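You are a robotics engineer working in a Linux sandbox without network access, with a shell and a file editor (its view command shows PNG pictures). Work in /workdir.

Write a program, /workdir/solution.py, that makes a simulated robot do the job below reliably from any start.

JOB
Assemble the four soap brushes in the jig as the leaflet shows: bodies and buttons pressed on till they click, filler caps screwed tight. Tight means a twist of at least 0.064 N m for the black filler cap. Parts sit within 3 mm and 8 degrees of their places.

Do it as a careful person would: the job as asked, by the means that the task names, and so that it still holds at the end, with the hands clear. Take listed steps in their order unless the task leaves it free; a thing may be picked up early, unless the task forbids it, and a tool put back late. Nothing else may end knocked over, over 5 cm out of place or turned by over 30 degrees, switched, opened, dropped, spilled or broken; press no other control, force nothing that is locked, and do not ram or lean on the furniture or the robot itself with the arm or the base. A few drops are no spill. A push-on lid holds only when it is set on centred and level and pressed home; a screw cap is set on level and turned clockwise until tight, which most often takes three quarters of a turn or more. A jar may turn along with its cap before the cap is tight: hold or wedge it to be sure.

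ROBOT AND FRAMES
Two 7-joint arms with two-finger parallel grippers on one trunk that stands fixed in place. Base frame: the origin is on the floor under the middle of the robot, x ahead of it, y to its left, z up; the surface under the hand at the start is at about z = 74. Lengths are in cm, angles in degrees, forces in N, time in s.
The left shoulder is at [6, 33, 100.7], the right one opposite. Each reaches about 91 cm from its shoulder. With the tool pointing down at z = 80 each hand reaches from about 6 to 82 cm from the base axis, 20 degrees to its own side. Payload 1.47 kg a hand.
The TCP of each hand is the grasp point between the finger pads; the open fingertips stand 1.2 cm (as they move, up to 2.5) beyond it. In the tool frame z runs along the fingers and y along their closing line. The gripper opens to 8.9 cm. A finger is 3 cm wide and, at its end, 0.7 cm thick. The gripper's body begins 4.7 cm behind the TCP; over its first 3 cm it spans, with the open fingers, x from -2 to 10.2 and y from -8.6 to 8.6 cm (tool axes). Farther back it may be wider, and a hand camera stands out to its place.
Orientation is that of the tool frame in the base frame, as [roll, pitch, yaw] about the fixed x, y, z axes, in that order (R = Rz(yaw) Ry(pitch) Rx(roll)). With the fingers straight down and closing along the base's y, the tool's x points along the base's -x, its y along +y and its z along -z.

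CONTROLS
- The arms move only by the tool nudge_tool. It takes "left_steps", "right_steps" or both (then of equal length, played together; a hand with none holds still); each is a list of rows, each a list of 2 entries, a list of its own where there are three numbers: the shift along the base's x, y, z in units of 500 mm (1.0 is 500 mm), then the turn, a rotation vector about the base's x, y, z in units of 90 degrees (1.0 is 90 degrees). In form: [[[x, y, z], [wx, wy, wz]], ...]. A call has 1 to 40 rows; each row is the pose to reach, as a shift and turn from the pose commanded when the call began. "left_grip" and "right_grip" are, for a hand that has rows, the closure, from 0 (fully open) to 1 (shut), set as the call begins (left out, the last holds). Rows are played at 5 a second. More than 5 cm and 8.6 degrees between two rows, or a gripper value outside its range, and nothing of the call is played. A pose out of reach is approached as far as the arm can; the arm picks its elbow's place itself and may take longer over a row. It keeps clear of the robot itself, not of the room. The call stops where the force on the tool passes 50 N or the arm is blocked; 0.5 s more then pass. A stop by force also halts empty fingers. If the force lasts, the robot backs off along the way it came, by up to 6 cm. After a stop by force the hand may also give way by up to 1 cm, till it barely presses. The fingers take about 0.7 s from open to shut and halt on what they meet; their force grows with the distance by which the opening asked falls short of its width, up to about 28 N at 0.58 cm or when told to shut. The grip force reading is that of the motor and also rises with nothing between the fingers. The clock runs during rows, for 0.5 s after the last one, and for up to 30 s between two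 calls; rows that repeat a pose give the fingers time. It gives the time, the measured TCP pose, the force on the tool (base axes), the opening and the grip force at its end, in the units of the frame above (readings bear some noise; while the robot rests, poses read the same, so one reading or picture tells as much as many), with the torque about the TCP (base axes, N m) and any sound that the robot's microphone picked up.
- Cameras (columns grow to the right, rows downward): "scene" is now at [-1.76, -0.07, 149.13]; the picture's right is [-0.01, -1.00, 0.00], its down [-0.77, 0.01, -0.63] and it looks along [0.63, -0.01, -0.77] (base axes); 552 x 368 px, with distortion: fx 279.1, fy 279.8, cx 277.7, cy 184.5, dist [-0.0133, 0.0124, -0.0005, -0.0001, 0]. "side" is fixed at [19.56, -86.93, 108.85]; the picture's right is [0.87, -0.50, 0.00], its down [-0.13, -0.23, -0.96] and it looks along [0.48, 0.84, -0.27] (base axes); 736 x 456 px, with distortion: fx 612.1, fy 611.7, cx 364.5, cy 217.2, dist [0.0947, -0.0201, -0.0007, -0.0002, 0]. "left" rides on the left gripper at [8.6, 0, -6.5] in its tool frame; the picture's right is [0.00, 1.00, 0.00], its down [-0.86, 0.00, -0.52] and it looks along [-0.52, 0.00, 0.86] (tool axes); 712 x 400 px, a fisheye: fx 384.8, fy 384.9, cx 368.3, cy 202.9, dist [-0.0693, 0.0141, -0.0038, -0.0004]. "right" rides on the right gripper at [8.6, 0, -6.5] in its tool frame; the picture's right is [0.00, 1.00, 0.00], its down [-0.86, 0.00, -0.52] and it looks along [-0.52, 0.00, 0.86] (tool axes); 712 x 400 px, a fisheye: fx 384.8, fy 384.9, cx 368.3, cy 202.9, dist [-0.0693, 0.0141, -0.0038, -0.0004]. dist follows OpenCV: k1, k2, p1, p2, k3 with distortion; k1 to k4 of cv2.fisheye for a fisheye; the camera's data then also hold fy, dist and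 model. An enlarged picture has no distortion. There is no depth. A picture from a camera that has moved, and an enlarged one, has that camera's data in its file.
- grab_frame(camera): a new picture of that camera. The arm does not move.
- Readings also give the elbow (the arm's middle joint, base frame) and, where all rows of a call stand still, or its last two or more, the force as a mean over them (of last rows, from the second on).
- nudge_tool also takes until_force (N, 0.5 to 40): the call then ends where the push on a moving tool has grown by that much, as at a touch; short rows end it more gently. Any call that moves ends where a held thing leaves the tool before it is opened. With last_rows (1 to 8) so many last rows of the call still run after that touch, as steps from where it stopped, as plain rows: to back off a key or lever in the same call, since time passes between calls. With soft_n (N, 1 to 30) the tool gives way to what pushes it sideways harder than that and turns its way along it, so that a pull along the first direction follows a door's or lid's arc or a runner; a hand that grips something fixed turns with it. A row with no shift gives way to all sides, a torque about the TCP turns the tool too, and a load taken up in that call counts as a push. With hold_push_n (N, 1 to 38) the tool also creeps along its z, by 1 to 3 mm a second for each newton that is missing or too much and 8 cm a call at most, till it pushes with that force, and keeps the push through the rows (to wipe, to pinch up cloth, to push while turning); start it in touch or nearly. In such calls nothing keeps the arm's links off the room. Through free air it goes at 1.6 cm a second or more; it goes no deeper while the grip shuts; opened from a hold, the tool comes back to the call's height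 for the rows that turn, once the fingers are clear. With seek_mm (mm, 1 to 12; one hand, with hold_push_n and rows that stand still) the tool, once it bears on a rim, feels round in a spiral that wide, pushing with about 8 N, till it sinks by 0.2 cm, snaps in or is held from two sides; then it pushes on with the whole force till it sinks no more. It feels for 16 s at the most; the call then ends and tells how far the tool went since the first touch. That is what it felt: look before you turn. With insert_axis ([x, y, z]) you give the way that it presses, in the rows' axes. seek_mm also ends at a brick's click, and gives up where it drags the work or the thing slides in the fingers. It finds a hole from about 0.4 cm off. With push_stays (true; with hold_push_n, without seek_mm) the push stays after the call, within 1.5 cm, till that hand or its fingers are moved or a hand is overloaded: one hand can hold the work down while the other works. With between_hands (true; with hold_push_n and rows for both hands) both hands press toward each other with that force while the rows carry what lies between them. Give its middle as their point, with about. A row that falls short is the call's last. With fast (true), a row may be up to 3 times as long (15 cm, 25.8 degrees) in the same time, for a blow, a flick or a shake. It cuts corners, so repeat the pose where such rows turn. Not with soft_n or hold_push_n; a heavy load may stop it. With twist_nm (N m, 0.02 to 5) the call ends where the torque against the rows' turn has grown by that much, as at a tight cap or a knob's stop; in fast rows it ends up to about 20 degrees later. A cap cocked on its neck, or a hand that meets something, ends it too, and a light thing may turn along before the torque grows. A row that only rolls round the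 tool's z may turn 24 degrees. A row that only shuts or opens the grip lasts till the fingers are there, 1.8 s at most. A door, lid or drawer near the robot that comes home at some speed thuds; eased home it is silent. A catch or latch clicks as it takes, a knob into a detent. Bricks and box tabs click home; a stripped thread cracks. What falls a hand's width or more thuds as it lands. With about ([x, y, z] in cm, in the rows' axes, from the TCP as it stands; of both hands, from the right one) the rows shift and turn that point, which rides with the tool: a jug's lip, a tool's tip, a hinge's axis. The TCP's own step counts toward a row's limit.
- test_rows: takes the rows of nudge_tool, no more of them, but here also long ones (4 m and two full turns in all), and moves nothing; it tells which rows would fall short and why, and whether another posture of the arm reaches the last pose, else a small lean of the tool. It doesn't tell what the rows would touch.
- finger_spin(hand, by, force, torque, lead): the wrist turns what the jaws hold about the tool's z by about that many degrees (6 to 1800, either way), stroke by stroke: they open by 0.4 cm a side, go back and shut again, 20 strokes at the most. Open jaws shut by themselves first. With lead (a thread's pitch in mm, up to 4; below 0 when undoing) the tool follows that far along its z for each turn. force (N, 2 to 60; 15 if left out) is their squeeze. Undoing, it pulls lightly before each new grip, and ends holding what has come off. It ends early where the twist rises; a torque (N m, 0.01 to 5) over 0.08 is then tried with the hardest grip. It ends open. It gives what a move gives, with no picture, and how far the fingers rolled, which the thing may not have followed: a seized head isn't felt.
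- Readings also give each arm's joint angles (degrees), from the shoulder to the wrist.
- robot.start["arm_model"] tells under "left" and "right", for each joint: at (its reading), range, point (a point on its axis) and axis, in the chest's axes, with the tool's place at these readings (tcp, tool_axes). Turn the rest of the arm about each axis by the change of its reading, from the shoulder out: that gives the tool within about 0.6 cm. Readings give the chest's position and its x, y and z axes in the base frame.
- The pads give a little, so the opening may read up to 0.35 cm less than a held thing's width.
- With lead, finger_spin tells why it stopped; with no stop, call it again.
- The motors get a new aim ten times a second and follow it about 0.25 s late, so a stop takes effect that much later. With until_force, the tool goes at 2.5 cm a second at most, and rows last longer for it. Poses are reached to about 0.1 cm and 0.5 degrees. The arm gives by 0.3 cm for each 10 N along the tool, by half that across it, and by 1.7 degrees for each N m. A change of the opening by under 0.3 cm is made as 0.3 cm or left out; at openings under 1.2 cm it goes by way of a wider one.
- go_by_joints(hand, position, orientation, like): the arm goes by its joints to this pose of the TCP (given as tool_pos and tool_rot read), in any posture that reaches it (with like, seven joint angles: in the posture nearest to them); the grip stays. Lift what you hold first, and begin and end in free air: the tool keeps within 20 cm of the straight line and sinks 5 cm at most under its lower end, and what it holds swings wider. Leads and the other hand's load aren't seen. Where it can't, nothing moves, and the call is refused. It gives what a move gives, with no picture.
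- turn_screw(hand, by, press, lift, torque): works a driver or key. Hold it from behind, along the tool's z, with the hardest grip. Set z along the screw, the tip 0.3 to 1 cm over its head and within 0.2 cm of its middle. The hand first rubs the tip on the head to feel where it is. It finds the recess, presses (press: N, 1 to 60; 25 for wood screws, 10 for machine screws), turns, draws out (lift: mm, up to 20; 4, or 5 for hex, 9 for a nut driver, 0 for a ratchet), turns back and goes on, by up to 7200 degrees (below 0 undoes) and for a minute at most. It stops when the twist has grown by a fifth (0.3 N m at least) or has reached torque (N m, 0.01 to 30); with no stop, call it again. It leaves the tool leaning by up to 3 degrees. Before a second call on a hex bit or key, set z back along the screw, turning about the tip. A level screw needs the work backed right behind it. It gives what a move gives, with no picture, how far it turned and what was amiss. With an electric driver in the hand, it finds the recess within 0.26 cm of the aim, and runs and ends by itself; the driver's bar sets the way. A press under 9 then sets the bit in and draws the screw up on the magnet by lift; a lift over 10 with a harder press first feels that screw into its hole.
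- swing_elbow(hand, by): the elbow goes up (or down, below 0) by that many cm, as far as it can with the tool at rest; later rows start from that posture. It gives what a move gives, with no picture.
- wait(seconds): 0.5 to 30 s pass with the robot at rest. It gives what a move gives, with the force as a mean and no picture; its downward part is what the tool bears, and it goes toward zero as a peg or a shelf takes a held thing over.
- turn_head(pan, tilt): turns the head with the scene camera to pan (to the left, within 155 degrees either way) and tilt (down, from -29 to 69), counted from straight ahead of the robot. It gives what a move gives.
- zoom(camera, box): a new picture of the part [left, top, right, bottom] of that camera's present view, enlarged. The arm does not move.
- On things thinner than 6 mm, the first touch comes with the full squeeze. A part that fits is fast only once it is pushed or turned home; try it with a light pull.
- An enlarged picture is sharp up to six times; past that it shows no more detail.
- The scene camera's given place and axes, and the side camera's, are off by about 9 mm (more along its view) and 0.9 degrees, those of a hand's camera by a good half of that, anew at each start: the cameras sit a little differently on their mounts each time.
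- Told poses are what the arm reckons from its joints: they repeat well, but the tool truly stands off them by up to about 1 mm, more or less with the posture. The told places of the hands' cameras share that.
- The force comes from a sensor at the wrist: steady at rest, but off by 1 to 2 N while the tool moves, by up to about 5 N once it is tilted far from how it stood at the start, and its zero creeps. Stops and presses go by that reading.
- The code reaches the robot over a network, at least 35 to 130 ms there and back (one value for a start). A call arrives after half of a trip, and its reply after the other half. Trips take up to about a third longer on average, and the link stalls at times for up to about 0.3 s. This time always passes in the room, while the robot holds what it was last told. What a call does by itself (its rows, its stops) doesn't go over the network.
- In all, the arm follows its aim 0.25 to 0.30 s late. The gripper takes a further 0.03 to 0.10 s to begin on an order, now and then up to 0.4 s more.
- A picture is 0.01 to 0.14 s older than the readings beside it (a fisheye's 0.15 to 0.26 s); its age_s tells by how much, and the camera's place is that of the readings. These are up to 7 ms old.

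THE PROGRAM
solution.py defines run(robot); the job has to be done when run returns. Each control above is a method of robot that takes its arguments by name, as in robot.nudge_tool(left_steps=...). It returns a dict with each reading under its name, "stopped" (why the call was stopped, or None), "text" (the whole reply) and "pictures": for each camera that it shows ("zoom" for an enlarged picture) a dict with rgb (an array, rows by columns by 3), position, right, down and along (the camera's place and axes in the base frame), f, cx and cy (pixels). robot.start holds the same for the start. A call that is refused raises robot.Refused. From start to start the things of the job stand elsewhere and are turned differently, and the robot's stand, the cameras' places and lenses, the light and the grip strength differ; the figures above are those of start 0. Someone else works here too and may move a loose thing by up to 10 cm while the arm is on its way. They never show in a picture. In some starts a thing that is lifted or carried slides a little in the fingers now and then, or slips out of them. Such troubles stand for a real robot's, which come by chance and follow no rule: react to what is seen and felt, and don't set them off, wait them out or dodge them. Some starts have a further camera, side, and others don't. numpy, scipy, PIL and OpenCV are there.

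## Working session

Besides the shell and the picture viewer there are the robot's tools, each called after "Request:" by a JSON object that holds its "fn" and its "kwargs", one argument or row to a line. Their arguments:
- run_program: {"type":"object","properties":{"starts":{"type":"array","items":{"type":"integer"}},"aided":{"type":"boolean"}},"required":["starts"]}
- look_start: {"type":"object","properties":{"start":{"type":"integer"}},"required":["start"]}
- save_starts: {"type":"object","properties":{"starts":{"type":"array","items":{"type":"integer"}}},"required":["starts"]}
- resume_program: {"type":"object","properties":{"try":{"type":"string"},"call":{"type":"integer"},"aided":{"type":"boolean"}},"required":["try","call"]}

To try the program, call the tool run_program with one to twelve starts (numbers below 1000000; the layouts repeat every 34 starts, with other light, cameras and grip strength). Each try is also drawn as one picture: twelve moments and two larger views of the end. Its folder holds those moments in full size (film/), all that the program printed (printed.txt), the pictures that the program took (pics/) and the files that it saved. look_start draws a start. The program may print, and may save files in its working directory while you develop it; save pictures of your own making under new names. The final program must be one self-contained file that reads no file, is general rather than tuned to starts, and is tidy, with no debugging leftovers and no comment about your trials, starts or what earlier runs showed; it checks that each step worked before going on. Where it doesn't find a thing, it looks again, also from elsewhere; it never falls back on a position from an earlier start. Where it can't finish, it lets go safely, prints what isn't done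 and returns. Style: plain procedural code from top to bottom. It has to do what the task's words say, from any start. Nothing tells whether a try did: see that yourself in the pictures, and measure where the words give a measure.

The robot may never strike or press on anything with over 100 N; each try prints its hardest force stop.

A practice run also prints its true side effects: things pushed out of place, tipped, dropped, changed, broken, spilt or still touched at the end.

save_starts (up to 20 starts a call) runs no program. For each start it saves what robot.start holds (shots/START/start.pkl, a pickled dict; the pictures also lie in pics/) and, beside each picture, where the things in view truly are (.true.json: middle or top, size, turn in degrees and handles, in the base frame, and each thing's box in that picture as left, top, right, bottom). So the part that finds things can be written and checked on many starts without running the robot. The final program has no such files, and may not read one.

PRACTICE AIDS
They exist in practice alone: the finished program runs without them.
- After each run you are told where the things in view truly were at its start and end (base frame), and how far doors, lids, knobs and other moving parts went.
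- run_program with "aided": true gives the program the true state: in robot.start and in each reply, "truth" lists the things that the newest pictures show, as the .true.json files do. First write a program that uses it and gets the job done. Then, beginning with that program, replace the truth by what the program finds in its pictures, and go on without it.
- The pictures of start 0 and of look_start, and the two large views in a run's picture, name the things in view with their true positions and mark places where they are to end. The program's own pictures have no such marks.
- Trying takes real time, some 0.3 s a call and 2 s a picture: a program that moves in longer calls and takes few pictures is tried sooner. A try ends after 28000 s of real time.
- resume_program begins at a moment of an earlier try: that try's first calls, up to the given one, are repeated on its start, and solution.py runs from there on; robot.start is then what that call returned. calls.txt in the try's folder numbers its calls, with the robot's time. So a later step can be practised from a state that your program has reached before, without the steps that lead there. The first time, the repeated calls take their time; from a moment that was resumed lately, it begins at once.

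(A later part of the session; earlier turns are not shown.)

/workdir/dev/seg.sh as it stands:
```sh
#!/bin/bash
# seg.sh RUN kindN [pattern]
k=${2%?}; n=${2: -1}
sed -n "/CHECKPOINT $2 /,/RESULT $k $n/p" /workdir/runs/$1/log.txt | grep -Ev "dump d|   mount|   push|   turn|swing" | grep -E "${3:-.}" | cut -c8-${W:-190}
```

```bash
cd /workdir; awk '$1>2230 && $1<2465' runs/023_start76/log.txt | grep -vE "mount|dump|stage" | cut -c1-200 | head -150
```

```text
2230.6 #1340 locate cap black right [ 53.32 -34.84  75.58] 1.70 -> [ 53.56 -34.84  74.9 ] tilt 1.5 dir 142 yaw -7.0 share 0.83 | err [ 12.45 -22.23   0.9 ] true tilt 180 yaw -36.0
2236.8 #1342       swing right [ 33.99 -47.92 102.95] [-31.3 -39.4  -0.4 143.    5.7  68.2 -33.4]
2239.4 #1343       swing left [59.94 24.92 94.01] [  8.6  15.5  -0.1 101.8  -0.1  62.6   8.6]
2246.1 #1347 locate plunger white left [44.49 31.54 75.18] 1.70 -> [45.31 28.78 74.84] tilt 90.0 dir 90 yaw 0.1 share 0.14 | err [-5.79 21.98 -5.06] true tilt 0 yaw 107.0
2252.8 #1349 locate plunger white left [44.49 31.54 75.18] 1.70 -> [44.21 28.76 75.34] tilt 91.6 dir 91 yaw -0.5 share -0.07 | err [-6.91 21.96 -4.59] true tilt 0 yaw 107.0
2265.1 #1351       swing left [ 33.97  47.87 103.01] [-31.  -39.7  -0.5 143.2   5.3  68.  -32.9]
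2267.7 #1352       swing right [ 59.98 -24.86  94.04] [  8.   15.6   0.6 101.7  -0.2  62.6   8.7]
2271.1 #1354 hover cap right [ 53.55 -34.82  74.88] tilt 0.0 dir -58 yaw 141.6 moved [ 0.01  0.01 -0.  ] share 0.84 | err [ 12.45 -22.22   0.88] true tilt 180 yaw -36.0
2274.2 #1356 down False [-0.03  0.05  0.02] [-0.1  0.  -0.2]
2275.4 #1357 shut 2.12 28.0 [ 0.1  0.1 -0.4]
2280.6 #1360 in hand [61.16  3.92 83.27] tilt 0.8 dir -113 yaw 74.9 moved [-0.02 -0.01 -0.  ] share 0.85 | err [20.06 16.51  9.27] true tilt 180 yaw -36.0
2280.6 #1360 support [51.04  7.96 78.28] tilt 0.0 dir -104 yaw -0.3 moved [ 0.05  0.13 -0.  ] share 0.89 | err [-0.01  0.04  0.08] true tilt 0 yaw 0.0
2284.2 #1362      push [61.73  8.1  84.26] [0. 0. 0.] room 1.50 False
2284.9 #1363      push [61.71  8.08 84.  ] [-0.  -0.1  0.2] room 1.24 False
2285.7 #1364      push [61.77  8.1  83.86] [ 0.5 -0.1  0.8] room 1.10 False
2286.5 #1365      push [61.76  8.08 83.77] [ 0.3 -0.3  2.5] room 1.01 False
2287.3 #1366      push [61.76  8.09 83.77] [-0.3 -0.5  3.5] room 1.01 False
2289.4 #1367      turn 47.72 [0.04 0.08 0.7 ] [-1.3  -0.67  3.7 ] twist 0.007
2291.1 #1368       SHORT [-0.31 -0.05  0.2 ] [ 0.06 -0.29 26.99] [39.2 74.   0.8 20.5 -9.2 91.  33.3]
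2291.1 #1368      turn 68.93 [-0.03 -0.04  0.69] [0.23 0.76 3.2 ] twist 0.008
2292.3 #1369       SHORT [-0.37 -0.07  0.02] [ 0.23 -0.45 22.77] [39.1 76.1  0.9 16.5 -9.  93.  37.3]
2292.3 #1369      turn 73.26 [-0.18 -0.12  0.68] [1.12 1.38 3.79] twist 0.004
2293.1 #1370       SHORT [-0.25 -0.07 -0.  ] [ 0.31  0.04 19.74] [38.9 75.5  1.1 17.5 -8.5 92.8 40. ]
2293.1 #1370      turn 76.25 [-0.26 -0.2   0.68] [3.81 3.3  3.09] twist 0.002
2294.1 #1371       SHORT [-0.22 -0.04  0.02] [ 0.13 -0.34 15.45] [39.3 72.  -2.2 24.  -5.1 90.  44. ]
2294.1 #1371      turn 80.58 [-0.3  -0.23  0.69] [6.41 4.23 2.19] twist 0.011
2295.0 #1372       SHORT [-0.21 -0.05  0.01] [ 0.33 -0.3  10.93] [39.  73.6 -2.3 20.9 -4.3 91.6 48.1]
2295.0 #1372      turn 85.09 [-0.35 -0.24  0.66] [8.9  6.17 2.99] twist 0.003
2296.0 #1373       SHORT [-0.27 -0.19  0.19] [ 0.57 -0.5   5.32] [38.7 77.8 -3.3 12.9 -2.6 95.2 53. ]
2296.0 #1373      turn 90.71 [-0.47 -0.36  0.84] [12.9   8.4   2.99] twist 0.012
2296.8 #1374      turn 96.01 [-0.48 -0.35  0.85] [12.4   8.84  3.49] twist 0.009
2300.4 #1377       SHORT [ 0.06 -0.03  0.2 ] [  0.45   0.11 -96.01] [38.9 70.5 -3.6 26.4 -1.7 89.1 58.2]
2302.3 #1379       SHORT [-0.24  0.19  0.18] [ 0.2  -0.37 42.01] [38.6 71.8 -3.8 23.7 -0.8 90.5 63.8]
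2302.3 #1379      turn 102.02 [-0.42 -0.24  0.89] [3.07 2.4  0.8 ] twist 0.023
2303.3 #1380       SHORT [-0.31  0.17  0.21] [ 0.02 -0.37 42.01] [38.4 72.6 -4.  22.2 -0.1 91.4 69.6]
2303.3 #1380      turn 108.02 [-0.5  -0.25  1.  ] [5.04 3.81 0.9 ] twist 0.030
2304.3 #1381       SHORT [-0.24  0.15  0.17] [ 0.39 -0.48 39.21] [37.8 73.6 -4.  20.   1.1 92.5 77.9]
2304.3 #1381      turn 116.81 [-0.52 -0.23  1.08] [6.19 4.72 2.39] twist 0.022
2306.4 #1382       SHORT [-0.13  0.02  0.11] [ 0.61 -0.37 26.91] [36.4 69.3 -1.6 27.8  1.5 89.  98.1]
2306.4 #1382      turn 137.88 [-0.52 -0.28  1.13] [7.8  5.28 2.39] twist 0.042
2308.5 #1383      turn 185.94 [-0.49 -0.44  1.22] [8.6  4.6  3.99] twist 0.047
2309.3 #1384      turn 192.14 [-0.47 -0.43  1.2 ] [7.   3.73 4.39] twist 0.044
2314.0 #1387       SHORT [-0.48 -0.9   0.01] [ -0.82   0.31 -41.78] [36.2 71.1 -1.3 25.3  1.  90.5 97.8]
2317.4 #1389      turn 240.02 [-0.54 -0.59  0.51] [1.77 6.26 0.54] twist 0.064
2319.6 #1390      turn 287.82 [-0.68 -0.36  0.44] [4.76 8.28 1.18] twist 0.069
2325.0 #1393       SHORT [-0.59 -0.38 -0.31] [  0.28   0.58 -28.69] [ 37.6  71.4 -12.2  26.   15.   89.6 123.1]
2328.4 #1395      turn 335.82 [-0.43 -0.13  0.24] [3.93 0.57 0.7 ] twist 0.002
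2330.6 #1396       SHORT [ 0.3  -0.08  0.3 ] [-0.29 -0.21 19.3 ] [ 66.7  81.8 -89.5  59.4  89.7  94.8 175.4]
2330.6 #1396      turn 364.52 [-0.36 -0.21  0.26] [4.08 0.3  2.3 ] twist 0.015
2331.4 #1397       SHORT [0.08 0.   0.03] [-0.   -0.   19.31] [ 66.7  81.9 -89.5  59.4  89.6  94.8 175.4]
2331.4 #1397      turn 364.52 [-0.36 -0.21  0.26] [3.98 0.6  2.2 ] twist 0.005
2332.1 #1398       SHORT [ 0.08 -0.    0.04] [-0.   -0.   19.31] [ 66.7  81.9 -89.5  59.4  89.6  94.8 175.4]
2332.1 #1398      turn 364.52 [-0.36 -0.21  0.26] [4.08 0.6  2.2 ] twist 0.005
2332.9 #1399       SHORT [ 0.08 -0.    0.04] [ 0.   -0.1  19.31] [ 66.7  81.9 -89.5  59.4  89.6  94.8 175.4]
2332.9 #1399      turn 364.51 [-0.36 -0.21  0.26] [3.98 0.6  2.3 ] twist 0.005
2333.7 #1400       SHORT [ 0.08 -0.    0.03] [ 0.    0.   19.31] [ 66.7  81.9 -89.5  59.4  89.6  94.8 175.4]
2333.7 #1400      turn 364.51 [-0.36 -0.21  0.26] [4.08 0.5  2.3 ] twist 0.005
2334.5 #1401       SHORT [ 0.08 -0.    0.03] [ 0.    0.   19.31] [ 66.7  81.9 -89.5  59.4  89.6  94.8 175.4]
2334.5 #1401      turn 364.51 [-0.36 -0.21  0.26] [3.98 0.6  2.3 ] twist 0.015
2335.2 #1402       SHORT [ 0.08 -0.    0.03] [ 0.    0.   19.31] [ 66.7  81.9 -89.5  59.4  89.6  94.8 175.4]
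2335.2 #1402      turn 364.51 [-0.36 -0.21  0.26] [3.98 0.6  2.2 ] twist 0.015
2336.0 #1403       SHORT [ 0.08 -0.    0.04] [ 0.    0.   19.31] [ 66.7  81.9 -89.5  59.4  89.6  94.8 175.4]
2336.0 #1403      turn 364.51 [-0.36 -0.21  0.26] [3.88 0.6  2.3 ] twist 0.014
2336.8 #1404       SHORT [ 0.08 -0.    0.03] [ 0.    0.   19.31] [ 66.7  81.9 -89.5  59.4  89.6  94.8 175.4]
2336.8 #1404      turn 364.51 [-0.36 -0.21  0.26] [4.18 0.5  2.4 ] twist 0.025
2337.6 #1405       SHORT [ 0.07 -0.    0.03] [-0.1  -0.   19.31] [ 66.7  81.9 -89.5  59.4  89.6  94.8 175.4]
2337.6 #1405      turn 364.51 [-0.36 -0.22  0.26] [3.88 0.5  2.4 ] twist 0.014
2338.4 #1406       SHORT [ 0.08 -0.    0.03] [-0.   -0.   19.31] [ 66.7  81.9 -89.5  59.4  89.6  94.8 175.4]
2338.4 #1406      turn 364.51 [-0.36 -0.22  0.26] [3.98 0.5  2.3 ] twist 0.014
2339.1 #1407       SHORT [ 0.08 -0.    0.03] [-0.   -0.   19.31] [ 66.7  81.9 -89.5  59.4  89.6  94.8 175.4]
2339.1 #1407      turn 364.51 [-0.36 -0.22  0.26] [3.98 0.5  2.3 ] twist 0.014
2339.9 #1408       SHORT [ 0.08 -0.    0.03] [-0.   -0.   19.31] [ 66.7  81.9 -89.5  59.4  89.6  94.8 175.4]
2339.9 #1408      turn 364.51 [-0.36 -0.22  0.26] [3.88 0.4  2.4 ] twist 0.014
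2340.7 #1409       SHORT [0.08 0.   0.03] [-0.   -0.   19.31] [ 66.7  81.9 -89.5  59.4  89.6  94.8 175.4]
2340.7 #1409      turn 364.51 [-0.36 -0.22  0.26] [3.68 0.5  2.4 ] twist 0.013
2341.5 #1410       SHORT [ 0.08 -0.    0.03] [-0.   -0.   19.31] [ 66.7  81.9 -89.5  59.4  89.6  94.8 175.4]
2341.5 #1410      turn 364.51 [-0.36 -0.22  0.26] [3.68 0.5  2.4 ] twist 0.023
2342.2 #1411       SHORT [ 0.08 -0.    0.03] [-0.   -0.   19.31] [ 66.7  81.9 -89.5  59.4  89.6  94.8 175.4]
2342.2 #1411      turn 364.51 [-0.36 -0.22  0.26] [3.78 0.4  2.4 ] twist 0.014
2343.0 #1412       SHORT [0.08 0.   0.03] [-0.   -0.   19.31] [ 66.7  81.9 -89.5  59.4  89.6  94.8 175.4]
2343.0 #1412      turn 364.51 [-0.36 -0.22  0.26] [3.68 0.4  2.4 ] twist 0.023
2343.8 #1413       SHORT [0.08 0.   0.03] [-0.   -0.   19.31] [ 66.7  81.9 -89.5  59.4  89.6  94.8 175.4]
2343.8 #1413      turn 364.51 [-0.36 -0.22  0.26] [3.78 0.3  2.3 ] twist 0.024
2344.6 #1414       SHORT [0.08 0.   0.03] [-0.   -0.   19.31] [ 66.7  81.9 -89.5  59.4  89.6  94.8 175.4]
2344.6 #1414      turn 364.51 [-0.36 -0.22  0.26] [3.68 0.5  2.4 ] twist 0.013
2345.4 #1415       SHORT [ 0.08 -0.    0.03] [-0.   -0.   19.31] [ 66.7  81.9 -89.5  59.4  89.6  94.8 175.4]
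2345.4 #1415      turn 364.51 [-0.36 -0.22  0.26] [3.68 0.5  2.4 ] twist 0.023
2346.1 #1416       SHORT [ 0.08 -0.    0.03] [-0.   -0.   19.31] [ 66.7  81.9 -89.5  59.4  89.6  94.8 175.4]
2346.1 #1416      turn 364.51 [-0.36 -0.22  0.26] [3.78 0.6  2.4 ] twist 0.024
2346.9 #1417       SHORT [ 0.08 -0.    0.03] [-0.   -0.   19.31] [ 66.7  81.9 -89.5  59.4  89.6  94.8 175.4]
2346.9 #1417      turn 364.51 [-0.36 -0.22  0.26] [3.68 0.3  2.3 ] twist 0.023
2347.7 #1418       SHORT [0.08 0.   0.03] [-0.   -0.   19.31] [ 66.7  81.9 -89.5  59.4  89.6  94.8 175.4]
2347.7 #1418      turn 364.51 [-0.36 -0.22  0.26] [3.78 0.4  2.4 ] twist 0.024
2348.5 #1419       SHORT [0.08 0.   0.03] [-0.   -0.   19.31] [ 66.7  81.9 -89.5  59.4  89.6  94.8 175.4]
2348.5 #1419      turn 364.51 [-0.36 -0.22  0.26] [3.78 0.4  2.4 ] twist 0.024
2349.2 #1420       SHORT [0.08 0.   0.03] [-0.   -0.   19.31] [ 66.7  81.9 -89.5  59.4  89.6  94.8 175.4]
2349.2 #1420      turn 364.51 [-0.36 -0.22  0.26] [3.58 0.4  2.4 ] twist 0.013
2350.0 #1421       SHORT [0.08 0.   0.03] [-0.   -0.   19.31] [ 66.7  81.9 -89.5  59.4  89.6  94.8 175.4]
2350.0 #1421      turn 364.51 [-0.36 -0.22  0.26] [3.68 0.4  2.3 ] twist 0.023
2350.8 #1422       SHORT [0.07 0.   0.03] [-0.   -0.   19.31] [ 66.7  81.9 -89.5  59.4  89.6  94.8 175.4]
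2350.8 #1422      turn 364.51 [-0.37 -0.22  0.26] [3.68 0.3  2.4 ] twist 0.023
2351.6 #1423       SHORT [0.08 0.   0.03] [-0.   -0.   19.31] [ 66.7  81.9 -89.5  59.4  89.6  94.8 175.4]
2351.6 #1423      turn 364.51 [-0.37 -0.22  0.26] [3.58 0.4  2.4 ] twist 0.023
2352.4 #1424       SHORT [0.08 0.   0.03] [-0.   -0.   19.31] [ 66.7  81.9 -89.5  59.4  89.6  94.8 175.4]
2352.4 #1424      turn 364.51 [-0.37 -0.22  0.26] [3.68 0.4  2.5 ] twist 0.013
2353.1 #1425       SHORT [0.08 0.   0.03] [-0.   -0.   19.31] [ 66.7  81.9 -89.5  59.4  89.6  94.8 175.4]
2353.1 #1425      turn 364.51 [-0.37 -0.22  0.26] [3.58 0.3  2.4 ] twist 0.023
2353.9 #1426       SHORT [0.08 0.01 0.03] [-0.   -0.   19.31] [ 66.7  81.9 -89.5  59.4  89.6  94.8 175.4]
2353.9 #1426      turn 364.51 [-0.37 -0.21  0.26] [3.68 0.3  2.5 ] twist 0.013
2354.7 #1427       SHORT [0.08 0.   0.03] [-0.   -0.   19.31] [ 66.7  81.9 -89.5  59.4  89.6  94.8 175.4]
2354.7 #1427      turn 364.51 [-0.37 -0.21  0.26] [3.58 0.4  2.3 ] twist 0.023
2355.5 #1428       SHORT [0.08 0.   0.03] [-0.   -0.   19.31] [ 66.7  81.9 -89.5  59.4  89.6  94.8 175.4]
2355.5 #1428      turn 364.51 [-0.37 -0.21  0.26] [3.58 0.3  2.4 ] twist 0.023
2356.2 #1429       SHORT [0.08 0.   0.03] [-0.   -0.   19.31] [ 66.7  81.9 -89.5  59.4  89.6  94.8 175.4]
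2356.2 #1429      turn 364.51 [-0.37 -0.21  0.26] [3.58 0.5  2.4 ] twist 0.013
2357.0 #1430       SHORT [ 0.08 -0.    0.03] [-0.   -0.   19.31] [ 66.7  81.9 -89.5  59.4  89.6  94.8 175.4]
2357.0 #1430      turn 364.51 [-0.37 -0.21  0.26] [3.48 0.3  2.5 ] twist 0.023
2357.8 #1431       SHORT [0.08 0.   0.03] [-0.   -0.   19.31] [ 66.7  81.9 -89.5  59.4  89.6  94.8 175.4]
2357.8 #1431      turn 364.51 [-0.37 -0.21  0.26] [3.48 0.4  2.4 ] twist 0.023
2358.6 #1432       SHORT [0.08 0.   0.03] [-0.   -0.   19.31] [ 66.7  81.9 -89.5  59.5  89.6  94.8 175.4]
2358.6 #1432      turn 364.51 [-0.37 -0.21  0.26] [3.48 0.3  2.4 ] twist 0.023
2359.4 #1433       SHORT [0.08 0.   0.03] [-0.   -0.   19.31] [ 66.7  81.9 -89.5  59.5  89.6  94.8 175.4]
2359.4 #1433      turn 364.51 [-0.37 -0.21  0.26] [3.38 0.4  2.3 ] twist 0.022
2360.1 #1434       SHORT [0.09 0.   0.03] [-0.   -0.   19.31] [ 66.7  81.9 -89.5  59.5  89.6  94.8 175.4]
2360.1 #1434      turn 364.51 [-0.37 -0.21  0.26] [3.38 0.3  2.5 ] twist 0.022
2360.9 #1435       SHORT [0.09 0.   0.03] [-0.   -0.   19.31] [ 66.7  81.9 -89.5  59.5  89.6  94.8 175.4]
2360.9 #1435      turn 364.51 [-0.37 -0.21  0.26] [3.48 0.4  2.4 ] twist 0.023
2361.7 #1436       SHORT [0.08 0.   0.03] [-0.   -0.   19.31] [ 66.7  81.9 -89.5  59.5  89.6  94.8 175.4]
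2361.7 #1436      turn 364.51 [-0.37 -0.21  0.26] [3.38 0.3  2.4 ] twist 0.012
2362.5 #1437       SHORT [0.09 0.   0.03] [-0.   -0.   19.31] [ 66.7  81.9 -89.5  59.5  89.6  94.8 175.4]
2362.5 #1437      turn 364.51 [-0.37 -0.21  0.26] [3.28 0.3  2.6 ] twist 0.012
2363.2 #1438       SHORT [0.09 0.   0.03] [-0.   -0.   19.31] [ 66.7  81.9 -89.5  59.5  89.6  94.8 175.4]
2363.2 #1438      turn 364.51 [-0.37 -0.21  0.26] [3.38 0.3  2.5 ] twist 0.022
2364.0 #1439       SHORT [0.08 0.   0.03] [-0.   -0.   19.31] [ 66.7  81.9 -89.5  59.5  89.6  94.8 175.4]
2364.0 #1439      turn 364.51 [-0.38 -0.21  0.26] [3.48 0.3  2.3 ] twist 0.023
2364.8 #1440       SHORT [0.08 0.   0.03] [-0.   -0.   19.31] [ 66.7  81.9 -89.5  59.5  89.6  94.8 175.4]
2364.8 #1440      turn 364.51 [-0.38 -0.21  0.26] [3.38 0.2  2.4 ] twist 0.012
2365.6 #1441       SHORT [0.09 0.   0.03] [-0.   -0.   19.31] [ 66.7  81.9 -89.5  59.5  89.6  94.8 175.4]
2365.6 #1441      turn 364.51 [-0.38 -0.21  0.26] [3.38 0.3  2.5 ] twist 0.022
2366.4 #1442       SHORT [0.09 0.   0.03] [-0.   -0.   19.31] [ 66.7  81.9 -89.5  59.5  89.6  94.8 175.4]
2366.4 #1442      turn 364.51 [-0.38 -0.21  0.26] [3.38 0.5  2.5 ] twist 0.012
2367.1 #1443       SHORT [ 0.09 -0.    0.03] [-0.   -0.   19.31] [ 66.7  81.9 -89.5  59.5  89.6  94.8 175.4]
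2367.1 #1443      turn 364.51 [-0.38 -0.21  0.26] [3.28 0.3  2.5 ] twist 0.022
2367.9 #1444       SHORT [0.09 0.   0.03] [-0.   -0.   19.31] [ 66.8  81.9 -89.5  59.5  89.6  94.8 175.4]
2367.9 #1444      turn 364.51 [-0.38 -0.21  0.26] [3.48 0.3  2.5 ] twist 0.023
2368.7 #1445       SHORT [0.08 0.   0.03] [-0.   -0.   19.31] [ 66.8  81.9 -89.5  59.5  89.6  94.8 175.4]
2368.7 #1445      turn 364.51 [-0.38 -0.21  0.26] [3.38 0.4  2.4 ] twist 0.022
2368.7 #1445 screwed 364.51 twist 0.022 True | cap [41.1, -12.6, 74.7] tilt 180 yaw -36.0
2370.9 #1446      turn 466.61 [-0.36 -0.27  0.31] [ 2.11 -0.45  3.3 ] twist -0.027
2372.4 #1447      turn 437.82 [-0.24 -0.18  0.33] [3.2 0.3 2.7] twist -0.009
```

```bash
cd /workdir; ls runs | sed 's/_start.*//' | uniq -c | tail -12; for r in 017 018 019 020 021 022; do for d in runs/${r}_start*; do n=$(grep -A1 SHORT $d/log.txt | grep -c " turn "); t=$(grep -c SHORT $d/log.txt); [ "$t" != 0 ] && echo $d short-in-turn $n total $t; done; done; cat dev/tri2.py
```

```text
      1 012
      2 013
      4 014
     12 015
      1 016
     12 017
      1 018
      1 019
     12 020
     12 021
     12 022
     12 023
runs/017_start0 short-in-turn 0 total 39
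runs/017_start12 short-in-turn 0 total 48
runs/017_start15 short-in-turn 0 total 37
runs/017_start18 short-in-turn 0 total 28
runs/017_start2 short-in-turn 0 total 39
runs/017_start20 short-in-turn 0 total 28
runs/017_start21 short-in-turn 0 total 28
runs/017_start3 short-in-turn 0 total 42
runs/017_start7 short-in-turn 0 total 45
runs/017_start8 short-in-turn 0 total 30
runs/017_start9 short-in-turn 0 total 43
runs/018_start3 short-in-turn 0 total 1
runs/020_start1 short-in-turn 0 total 75
runs/020_start10 short-in-turn 0 total 4
runs/020_start13 short-in-turn 0 total 43
runs/020_start14 short-in-turn 0 total 8
runs/020_start23 short-in-turn 0 total 2
runs/021_start17 short-in-turn 0 total 3
runs/021_start21 short-in-turn 0 total 4
runs/022_start37 short-in-turn 0 total 1
runs/022_start41 short-in-turn 0 total 1
runs/022_start49 short-in-turn 0 total 1
import sys,glob,re
for d in sorted(glob.glob('/workdir/runs/%s_*'%sys.argv[1]),key=lambda d:int(d.split('start')[1])):
    L=open(d+'/log.txt').read().split('\n'); out=[]; cur=None
    for l in L:
        if 'CHECKPOINT' in l: cur=dict(name=l.split()[3],drop='',c={},t=int(l.split()[1][1:]))
        if cur is None: continue
        if ' DROP ' in l: cur['drop']=' drop@'+','.join('%.0f'%float(x) for x in re.search(r'\[(.*)\]',l).group(1).split())
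        for k in ('LOST','GRIP FAILED','SET DOWN','NO PLAN','NO WAY','NOT SEATED','CARRY','Traceback',' PLAN '):
            if k in l and not (k==' PLAN ' and 'NO PLAN' in l): cur['c'][k.strip()]=cur['c'].get(k.strip(),0)+1
        if 'RESULT' in l:
            ok=l.endswith('True')
            if not ok or cur['drop'] or set(cur['c'])-{'PLAN','SET DOWN'}:
                out.append('%s%s %s %s'%(cur['name'],cur['drop'],'ok' if ok else 'FAIL',','.join('%s%d'%(''.join(w[0] for w in k.split()),v) for k,v in cur['c'].items())))
    print(d.split('_')[-1],L[-2][-25:],'|',' | '.join(out))
```

```bash
cd /workdir; head -c 1500 runs/023_start70/calls.txt; echo; tail -5 runs/023_start70/calls.txt | cut -c1-300; ls runs/023_start70 | grep -v '^d[0-9]' | head -20; du -sh runs; df -h /workdir | tail -1
```

```text
1 5.1 s nudge_tool
2 6.3 s nudge_tool
3 7.8 s go_by_joints
4 12.9 s nudge_tool
5 14.2 s nudge_tool
6 16.1 s go_by_joints
7 16.3 s grab_frame
8 16.4 s zoom
9 20.7 s go_by_joints
10 24.9 s nudge_tool
11 25.0 s grab_frame
12 29.2 s nudge_tool
13 29.4 s grab_frame
14 32.1 s nudge_tool
15 32.2 s grab_frame
16 34.8 s nudge_tool
17 34.9 s grab_frame
18 37.9 s nudge_tool
19 38.0 s grab_frame
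20 40.6 s nudge_tool
21 40.8 s grab_frame
22 44.4 s nudge_tool
23 47.1 s go_by_joints
24 49.9 s go_by_joints
25 54.0 s nudge_tool
26 54.1 s grab_frame
27 58.3 s nudge_tool
28 58.5 s grab_frame
29 61.2 s nudge_tool
30 61.4 s grab_frame
31 63.9 s nudge_tool
32 64.1 s grab_frame
33 67.1 s nudge_tool
34 67.2 s grab_frame
35 69.8 s nudge_tool
36 69.9 s grab_frame
37 73.5 s nudge_tool
38 75.5 s go_by_joints
39 75.6 s zoom
40 75.8 s zoom
41 76.0 s zoom
42 76.3 s zoom
43 78.6 s go_by_joints
44 81.9 s nudge_tool
45 82.0 s zoom
46 85.2 s nudge_tool
47 85.4 s zoom
48 96.5 s nudge_tool
49 96.8 s zoom
50 100.1 s nudge_tool
51 100.3 s zoom
52 110.9 s nudge_tool
53 111.0 s zoom
54 114.5 s nudge_tool
55 114.6 s zoom
56 126.1 s nudge_tool
57 126.3 s zoom
58 129.5 s nudge_tool
59 129.6 s zoom
60 140.5 s nudge_tool
61 140.6 s zoom
62 145.0 s nudge_tool
63 145.2 s zoom
64 152.5 s nudge_tool
65 154.9 s go_by_joints
66 157.0 s go_by_joints
67 159.3 s nudge_tool
68 159.5 s zoom
69 162.7 s nudge_tool
70 162.8 s zoom
71 168.0 s nudge_tool
72 168.2 s zoom
73 171.6 s nudge_tool
74 171.8 s zoom
75 177.3 s nudge_tool
76 177.
977 1723.4 s nudge_tool
978 1725.5 s nudge_tool
979 1725.6 s zoom
980 1728.4 s nudge_tool
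981 1730.4 s go_by_joints
c_body1.pkl
c_body2.pkl
c_cap2.pkl
c_pad1.pkl
c_pad2.pkl
calls.txt
film
film.png
log.txt
pics
printed.txt
solution.py
11G	runs
/dev/vda        252G   13G   69G  16% /
```

```bash
cd /workdir; for s in 72 74 75 68; do echo == $s; grep -E "TRIAL (plunger|button|cap x|cap NOT|picked)|RAKE" runs/023_start$s/log.txt | cut -c1-200 | head -32; done
```

```text
== 72
 586.3 #311 TRIAL plunger x 0.79 rakes 0 [3.48 0.78 0.6 ] tilt 90 plan None
 586.3 #311 RAKE plunger [3.48 0.78 0.6 ] 3.08 left [array([ 6.82, -0.05,  0.53]), array([-2.18, -0.05,  1.04])]
 666.1 #369 TRIAL plunger x 0.79 rakes 1 [-3.6  -0.64  0.6 ] tilt 90 plan None
 666.1 #369 RAKE plunger [-3.6  -0.64  0.6 ] 2.80 left [array([-0.25, -0.05,  1.04]), array([-2.05, -0.05,  1.04])]
 702.7 #391 TRIAL plunger x 0.79 rakes 2 [-3.6  -0.63  0.6 ] tilt 90 plan None
 702.7 #391 RAKE plunger [-3.6  -0.63  0.6 ] 2.78 left [array([-0.25, -0.05,  1.04]), array([-2.05, -0.05,  1.04])]
 751.2 #416 TRIAL plunger x 0.79 rakes 3 [-3.66 -0.63  0.54] tilt 98 plan None
 751.2 #416 RAKE plunger [-3.66 -0.63  0.54] 2.59 left [array([-0.32, -0.05,  1.04]), array([-2.12, -0.05,  1.04])]
 789.5 #440 TRIAL plunger x 0.79 rakes 4 [-3.71 -0.66  0.6 ] tilt 90 plan None
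 789.5 #440 RAKE plunger [-3.71 -0.66  0.6 ] 2.81 left [array([-0.36, -0.05,  1.04]), array([-2.16, -0.05,  1.04])]
 898.6 #499 TRIAL button x 0.64 rakes 0 [1.65 0.17 1.1 ] tilt 90 plan None
 898.6 #499 RAKE button [1.65 0.17 1.1 ] 0.69 left [array([ 4.9 , -0.05,  0.53]), array([-2.3 , -0.05,  1.19])]
 984.6 #563 TRIAL button x 0.64 rakes 1 [-11.12   5.95  -1.  ] tilt 90 plan 4.01
1123.6 #624 TRIAL cap x 7.55 rakes 0 [ 9.14 -1.04  1.28] tilt 60 plan None
1123.6 #624 RAKE cap [ 9.14 -1.04  1.28] 5.81 right [array([ 9.4 , -0.  ,  1.91]), array([ 5.8 , -0.  ,  1.91])]
1180.5 #660 TRIAL cap x 7.55 rakes 1 [ 7.93 -0.57  0.7 ] tilt 0 plan None
1180.5 #660 RAKE cap [ 7.93 -0.57  0.7 ] 5.38 left [array([ 8.02, -0.05,  0.53]), array([ 4.42, -0.05,  0.53])]
1225.5 #689 TRIAL cap x 7.55 rakes 2 [ 4.43 -0.55  0.7 ] tilt 0 plan None
1225.5 #689 RAKE cap [ 4.43 -0.55  0.7 ] 2.38 left [array([ 7.51, -0.05,  0.53]), array([-2.09, -0.05,  1.04])]
1291.1 #744 TRIAL cap x 7.55 rakes 3 [-3.82 -0.23  0.7 ] tilt 0 plan 2.17
1302.5 #749 TRIAL picked True
== 74
 585.6 #312 TRIAL plunger x 1.14 rakes 0 [ 2.96 -0.8   0.6 ] tilt 90 plan None
 585.6 #312 RAKE plunger [ 2.96 -0.8   0.6 ] 2.85 left [array([ 6.4 , -0.02,  0.49]), array([-2.  ,  0.06,  1.  ])]
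 652.2 #364 TRIAL plunger x 1.14 rakes 1 [-3.51 -0.43  0.6 ] tilt 90 plan None
 652.2 #364 RAKE plunger [-3.51 -0.43  0.6 ] 2.46 left [array([-0.06,  0.04,  1.  ]), array([-2.16,  0.07,  1.  ])]
 796.1 #432 TRIAL plunger x 1.14 rakes 2 [-3.82 -0.35  0.6 ] tilt 90 plan None
 796.1 #432 RAKE plunger [-3.82 -0.35  0.6 ] 2.38 left [array([-0.36,  0.05,  1.  ]), array([-2.16,  0.07,  1.  ])]
 843.6 #459 TRIAL plunger x 1.14 rakes 3 [-3.84 -0.35  0.6 ] tilt 90 plan None
 843.6 #459 RAKE plunger [-3.84 -0.35  0.6 ] 2.37 left [array([-0.38,  0.05,  1.  ]), array([-2.18,  0.07,  1.  ])]
 881.7 #483 TRIAL plunger x 1.14 rakes 4 [-3.84 -0.4   0.6 ] tilt 90 plan None
 881.7 #483 RAKE plunger [-3.84 -0.4   0.6 ] 2.43 left [array([-0.38,  0.05,  1.  ]), array([-2.18,  0.07,  1.  ])]
1212.6 #740 TRIAL button x 0.46 rakes 0 [1.53 0.2  0.65] tilt 0 plan None
1212.6 #740 RAKE button [1.53 0.2  0.65] 2.38 left [array([ 4.74, -0.  ,  0.49]), array([-2.16,  0.07,  1.15])]
1276.6 #788 TRIAL button x 0.46 rakes 1 [-1.54  0.04  0.65] tilt 0 plan None
1276.6 #788 RAKE button [-1.54  0.04  0.65] 2.20 left [array([1.67, 0.03, 1.  ]), array([-1.93,  0.06,  1.15])]
1320.9 #817 TRIAL button x 0.46 rakes 2 [-3.28  0.17  0.65] tilt 0 plan None
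1320.9 #817 RAKE button [-3.28  0.17  0.65] 2.33 left [array([-0.05,  0.04,  1.  ]), array([-2.15,  0.07,  1.15])]
1357.4 #842 TRIAL button x 0.46 rakes 3 [-3.37  0.12  0.65] tilt 0 plan None
1357.4 #842 RAKE button [-3.37  0.12  0.65] 2.28 left [array([-0.15,  0.05,  1.  ]), array([-1.95,  0.06,  1.15])]
1393.5 #866 TRIAL button x 0.46 rakes 4 [-3.38  0.15  0.57] tilt 8 plan None
1393.5 #866 RAKE button [-3.38  0.15  0.57] 2.16 left [array([-0.11,  0.05,  1.  ]), array([-2.21,  0.07,  1.15])]
1501.4 #929 TRIAL cap x 7.45 rakes 0 [ 7.72 -0.07  0.7 ] tilt 0 plan None
1501.4 #929 RAKE cap [ 7.72 -0.07  0.7 ] 4.74 left [array([ 7.95, -0.04,  0.49]), array([4.35, 0.  , 0.49])]
1549.8 #962 TRIAL cap x 7.45 rakes 1 [4.24 0.05 0.7 ] tilt 0 plan None
1549.8 #962 RAKE cap [4.24 0.05 0.7 ] 2.24 left [array([ 7.47, -0.03,  0.49]), array([-2.13,  0.07,  1.25])]
1611.2 #1016 TRIAL cap x 7.45 rakes 2 [-3.7   0.09  0.7 ] tilt 0 plan None
1611.2 #1016 RAKE cap [-3.7   0.09  0.7 ] 2.24 left [array([-0.47,  0.05,  1.  ]), array([-1.97,  0.06,  1.25])]
1646.8 #1040 TRIAL cap x 7.45 rakes 3 [-3.68  0.12  0.7 ] tilt 0 plan None
1646.8 #1040 RAKE cap [-3.68  0.12  0.7 ] 2.27 left [array([-0.47,  0.05,  1.  ]), array([-1.97,  0.06,  1.25])]
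1682.2 #1063 TRIAL cap x 7.45 rakes 4 [-3.69  0.09  0.7 ] tilt 0 plan None
1682.2 #1063 RAKE cap [-3.69  0.09  0.7 ] 2.24 left [array([-0.46,  0.05,  1.  ]), array([-1.96,  0.06,  1.25])]
== 75
 615.3 #354 TRIAL plunger x 2.68 rakes 0 [ 1.07 -0.02  0.6 ] tilt 90 plan None
 615.3 #354 RAKE plunger [ 1.07 -0.02  0.6 ] 2.23 left [array([ 4.43, -0.02,  0.6 ]), array([-2.17, -0.02,  1.11])]
 669.7 #396 TRIAL plunger x 2.68 rakes 1 [-3.59  0.06  0.6 ] tilt 90 plan 15.24
 693.0 #405 TRIAL picked True
 770.3 #452 TRIAL button x 3.34 rakes 0 [4.11 1.23 0.65] tilt 180 plan None
 770.3 #452 RAKE button [4.11 1.23 0.65] 3.23 left [array([ 7.27, -0.02,  0.6 ]), array([-2.03, -0.02,  1.11])]
 837.1 #513 TRIAL button x 3.34 rakes 1 [ 0.78 -0.12  1.1 ] tilt 90 plan None
 837.1 #513 RAKE button [ 0.78 -0.12  1.1 ] 0.46 right [array([3.94, 0.  , 1.23]), array([-2.06,  0.  ,  1.23])]
 905.9 #563 TRIAL button x 3.34 rakes 2 [-2.2  -0.05  1.1 ] tilt 90 plan None
 905.9 #563 RAKE button [-2.2  -0.05  1.1 ] 0.34 right [array([0.93, 0.  , 1.23]), array([-2.07,  0.  ,  1.23])]
 966.8 #602 TRIAL button x 3.34 rakes 3 [-3.2   0.04  1.1 ] tilt 90 plan 29.38
 989.3 #611 TRIAL picked True
1073.9 #660 TRIAL cap x 8.30 rakes 0 [8.37 0.31 0.7 ] tilt 0 plan None
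1073.9 #660 RAKE cap [8.37 0.31 0.7 ] 5.10 left [array([ 8.55, -0.02,  0.6 ]), array([ 4.95, -0.02,  0.6 ])]
1111.4 #689 TRIAL cap x 8.30 rakes 1 [4.85 0.35 0.7 ] tilt 0 plan None
1111.4 #689 RAKE cap [4.85 0.35 0.7 ] 2.15 left [array([ 8.04, -0.02,  0.6 ]), array([-2.16, -0.02,  1.11])]
1173.0 #744 TRIAL cap x 8.30 rakes 2 [-3.88  0.14  0.7 ] tilt 0 plan 2.22
1184.0 #749 TRIAL picked True
== 68
 639.1 #333 TRIAL plunger x 3.94 NOT FOUND after 0
 788.6 #396 TRIAL button x 0.94 rakes 0 [ 1.27 -0.6   1.02] tilt 34 plan None
 788.6 #396 RAKE button [ 1.27 -0.6   1.02] 0.91 left [array([4.38, 0.02, 0.63]), array([-2.22,  0.  ,  1.14])]
 859.4 #449 TRIAL button x 0.94 rakes 1 [-3.49 -0.33  0.65] tilt 0 plan 6.65
 872.0 #454 TRIAL picked True
1187.1 #593 TRIAL cap x 5.65 rakes 0 [ 8.99 -1.09  0.7 ] tilt 180 plan None
1187.1 #593 RAKE cap [ 8.99 -1.09  0.7 ] 7.15 left [array([8.58, 0.04, 1.15]), array([4.98, 0.03, 1.15])]
1240.0 #625 TRIAL cap x 5.65 rakes 1 [ 9.17 -1.25  0.7 ] tilt 180 plan None
1240.0 #625 RAKE cap [ 9.17 -1.25  0.7 ] 7.32 left [array([8.75, 0.04, 1.15]), array([5.15, 0.03, 1.15])]
1284.6 #653 TRIAL cap x 5.65 rakes 2 [ 8.48 -1.29  1.06] tilt 140 plan None
1284.6 #653 RAKE cap [ 8.48 -1.29  1.06] 5.65 left [array([8.76, 0.04, 1.15]), array([5.16, 0.03, 1.15])]
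1344.8 #686 TRIAL cap x 5.65 rakes 3 [ 7.45 -1.26  1.1 ] tilt 90 plan None
1344.8 #686 RAKE cap [ 7.45 -1.26  1.1 ] 5.63 left [array([7.26, 0.03, 1.15]), array([3.66, 0.02, 1.15])]
1384.9 #715 TRIAL cap x 5.65 rakes 4 [ 5.67 -1.17  0.7 ] tilt 0 plan None
1384.9 #715 RAKE cap [ 5.67 -1.17  0.7 ] 2.95 left [array([8.76, 0.04, 1.15]), array([-2.34,  0.  ,  1.26])]
```

```bash
cd /workdir; W=190 dev/seg.sh 022_start37 cap0 | grep -vE "mount|dump|stage" | head -60
```

```text
#1268 CHECKPOINT cap0 call 1268 real 4257 pics 237
#1268 PLAN cap 0 left cost 3.44 True [62.8  -6.25 75.59] tool 10.00 point [0.  0.  0.7] in tool [-0.9   0.    2.11]
#1271 hover cap left [63.35 -6.47 74.89] tilt 0.0 dir 73 yaw 27.3 moved [ 0.55 -0.22 -0.01] share 0.77 | err [ 4.65 -2.97  0.49] true tilt 27 yaw 99.0
#1273 down False [ 0.   -0.05 -0.04] [-0.3 -0.1 -0.2]
#1274 shut 2.18 27.8 [-0.1  -0.01 -0.2 ]
#1277 in hand [74.41 21.55 83.27] tilt 0.2 dir 126 yaw 44.5 moved [ 0.01 -0.   -0.05] share 0.82 | err [15.7  25.05  8.87] true tilt 27 yaw 99.0
#1277 support [66.29 24.3  78.29] tilt 0.0 dir -94 yaw 0.0 moved [ 0.24 -0.1  -0.  ] share 0.88 | err [0.04 0.   0.09] true tilt 0 yaw 1.0
#1279   above | cap [58.7, -3.5, 75.1] tilt 27 yaw 99.0
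#1286 peck cap (0, 0) height 0.48 gave way [-0.05  0.02] 4.50
#1353 screwed 1104.04 twist 0.040 True | cap [58.7, -3.4, 75.1] tilt 27 yaw 100.0
#1429 seated? [77.46 24.28 80.29] tilt 0.0 dir -168 yaw 44.9 off [ 0.02 -0.03 -0.49] share 0.80 | err [18.76 27.78  5.89] true tilt 27 yaw 100.0
#1429 PLAN cap 0 left cost 5.10 True [77.46 24.28 80.99] tool 10.02 point [0.  0.  0.7] in tool [-0.9   0.    2.11]
#1431 hover cap left [77.49 24.3  80.29] tilt 0.0 dir -179 yaw 44.9 moved [ 0.03  0.02 -0.  ] share 0.79 | err [18.79 27.8   5.89] true tilt 27 yaw 100.0
#1433 down False [0.   0.02 0.05] [-0.29  0.1   0.01]
#1434 shut 2.18 28.2 [-0.09  0.1   0.01]
#1437 in hand [74.4  21.53 83.49] tilt 2.8 dir 41 yaw 44.7 moved [-0.06  0.    0.15] share 0.75 | err [15.72 25.06  9.08] true tilt 27 yaw 100.0
#1437 support [66.08 24.3  78.29] tilt 0.0 dir 118 yaw -0.1 moved [ 0.03 -0.09  0.  ] share 0.12 | err [ 2.53  5.29 -3.51] true tilt 9 yaw 24.0
#1439   above | cap [58.7, -3.5, 75.1] tilt 27 yaw 100.0
#1441 peck cap (0, 0) height 1.43 gave way [0.16 0.04] 4.50
#1444 in hand [74.37 21.55 83.13] tilt 2.1 dir 46 yaw 44.8 moved [-0.05 -0.01  0.02] share 0.77 | err [15.69 25.06  8.73] true tilt 27 yaw 100.0
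#1444 support [65.85 24.56 78.29] tilt 0.0 dir -69 yaw 0.1 moved [-0.19  0.16  0.  ] share 0.16 | err [ 2.3   5.46 -2.91] true tilt 7 yaw 24.0
#1446   above | cap [58.7, -3.5, 75.1] tilt 27 yaw 100.0
#1448 peck cap (0, 0) height 1.43 gave way [0.19 0.06] 4.50
#1451   above | cap [58.7, -3.5, 75.1] tilt 27 yaw 100.0
#1458 peck cap (0.16, 0) height 1.30 gave way [0.17 0.09] 4.50
#1461   above | cap [58.7, -3.5, 75.1] tilt 27 yaw 100.0
#1464 peck cap (-0.16, 0) height 1.36 gave way [0.12 0.2 ] 4.50
#1467   above | cap [58.7, -3.5, 75.1] tilt 27 yaw 100.0
#1469 peck cap (0, 0.14) height 1.31 gave way [0.06 0.06] 4.50
#1472   above | cap [58.7, -3.5, 75.1] tilt 27 yaw 100.0
#1478 peck cap (0, -0.14) height 1.24 gave way [0.2  0.28] 4.50
#1480       SHORT [-0.3  -0.21 -0.82] [ 0.02  0.91 -0.46] [ 22.5  46.5 -14.5  72.1  -2.5  55.   58.8]
#1480 CARRY stopped fell short [-0.3  -0.21 -0.82] [ 22.5  46.5 -14.5  72.1  -2.5  55.   58.8]
#1482 in hand [74.47 21.41 83.32] tilt 1.8 dir 55 yaw 45.2 moved [-0.05  0.   -0.02] share 0.72 | err [15.78 24.93  8.92] true tilt 27 yaw 100.0
#1482 support [66.04 24.02 78.29] tilt 0.0 dir 110 yaw -0.2 moved [-0.   -0.38  0.  ] share 0.18 | err [ 2.39  5.2  -3.61] true tilt 12 yaw 26.0
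#1484   above | cap [58.7, -3.5, 75.1] tilt 27 yaw 100.0
#1486 peck cap (0, 0) height 1.30 gave way [0.05 0.04] 4.50
#1489   above | cap [58.7, -3.5, 75.1] tilt 27 yaw 100.0
#1492 peck cap (0.16, 0) height 1.26 gave way [0.1  0.03] 4.50
#1495   above | cap [58.7, -3.5, 75.1] tilt 27 yaw 100.0
#1497 peck cap (-0.16, 0) height 1.31 gave way [0.11 0.12] 4.50
#1500   above | cap [58.7, -3.5, 75.1] tilt 27 yaw 100.0
#1502 peck cap (0, 0.14) height 1.24 gave way [0.03 0.04] 4.50
#1505   above | cap [58.7, -3.5, 75.1] tilt 27 yaw 100.0
#1508 peck cap (0, -0.14) height 1.24 gave way [0.08 0.22] 4.50
#1511   above | cap [58.7, -3.5, 75.1] tilt 27 yaw 100.0
#1513 peck cap (0.32, 0) height 1.21 gave way [ 0.07 -0.08] 4.50
#1516   above | cap [58.7, -3.5, 75.1] tilt 27 yaw 100.0
#1518 peck cap (-0.32, 0) height 1.32 gave way [0.1  0.16] 4.50
#1519 SET DOWN [52.93 18.6  74.09] tilt 2.0 dir -32 yaw -30.0 4.05
#1520       STOP nudge_tool stopped in row 21 (left hand): the force on the tool passed its limit at 55 N (the readings are from after the stop); the commanded pose is now the me
#1520 CARRY stopped stopped in row 21 (left hand): the force on the tool passed  [ 0.42 -0.54  1.63] [  9.6  16.1   7.6 135.5   3.6  13.4 -17.1]
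#1534 locate cap black left [77.4  24.31 80.7 ] 3 -> [75.8  23.42 81.74] tilt 89.6 dir 89 yaw -0.9 share 0.43 | err [17.11 27.62  6.65] true tilt 27 yaw 100.0
#1538 locate cap black left [75.81 24.12 81.75] 1.70 -> [75.93 24.11 83.56] tilt 113.3 dir 180 yaw 125.0 share 0.44 | err [16.59 27.62  8.18] true tilt 27 yaw 100.0
#1540 locate cap black left [75.81 24.12 81.75] 1.70 -> [76.8  24.58 80.06] tilt 78.9 dir 180 yaw -140.8 share 0.39 | err [17.41 28.08  5.1 ] true tilt 27 yaw 100.0
#1544 survey [('pad', 2), ('body', 3), ('plunger', 2), ('button', 2), ('cap', 11)]
#1549 locate cap black left [75.81 24.12 81.75] 1.70 -> [75.44 23.28 81.91] tilt 88.4 dir 89 yaw -1.3 share 0.40 | err [16.75 27.47  6.83] true tilt 27 yaw 100.0
#1551 locate cap black left [75.81 24.12 81.75] 1.70 -> [75.44 23.27 81.94] tilt 88.6 dir 88 yaw -1.2 share 0.29 | err [16.77 27.47  6.86] true tilt 27 yaw 100.0
#1558 locate cap black right [ 71.62 -22.18  75.59] 1.70 -> [ 72.22 -22.35  75.11] tilt 25.4 dir 177 yaw -3.5 share 0.20 | err [ 13.22 -18.84   0.65] true tilt 27 yaw 100.0
#1560 locate cap black right [ 71.62 -22.18  75.59] 1.70 -> [ 71.78 -22.42  75.03] tilt 15.7 dir 101 yaw 3.7 share 0.10 | err [ 13.05 -18.73   0.6 ] true tilt 27 yaw 100.0
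```

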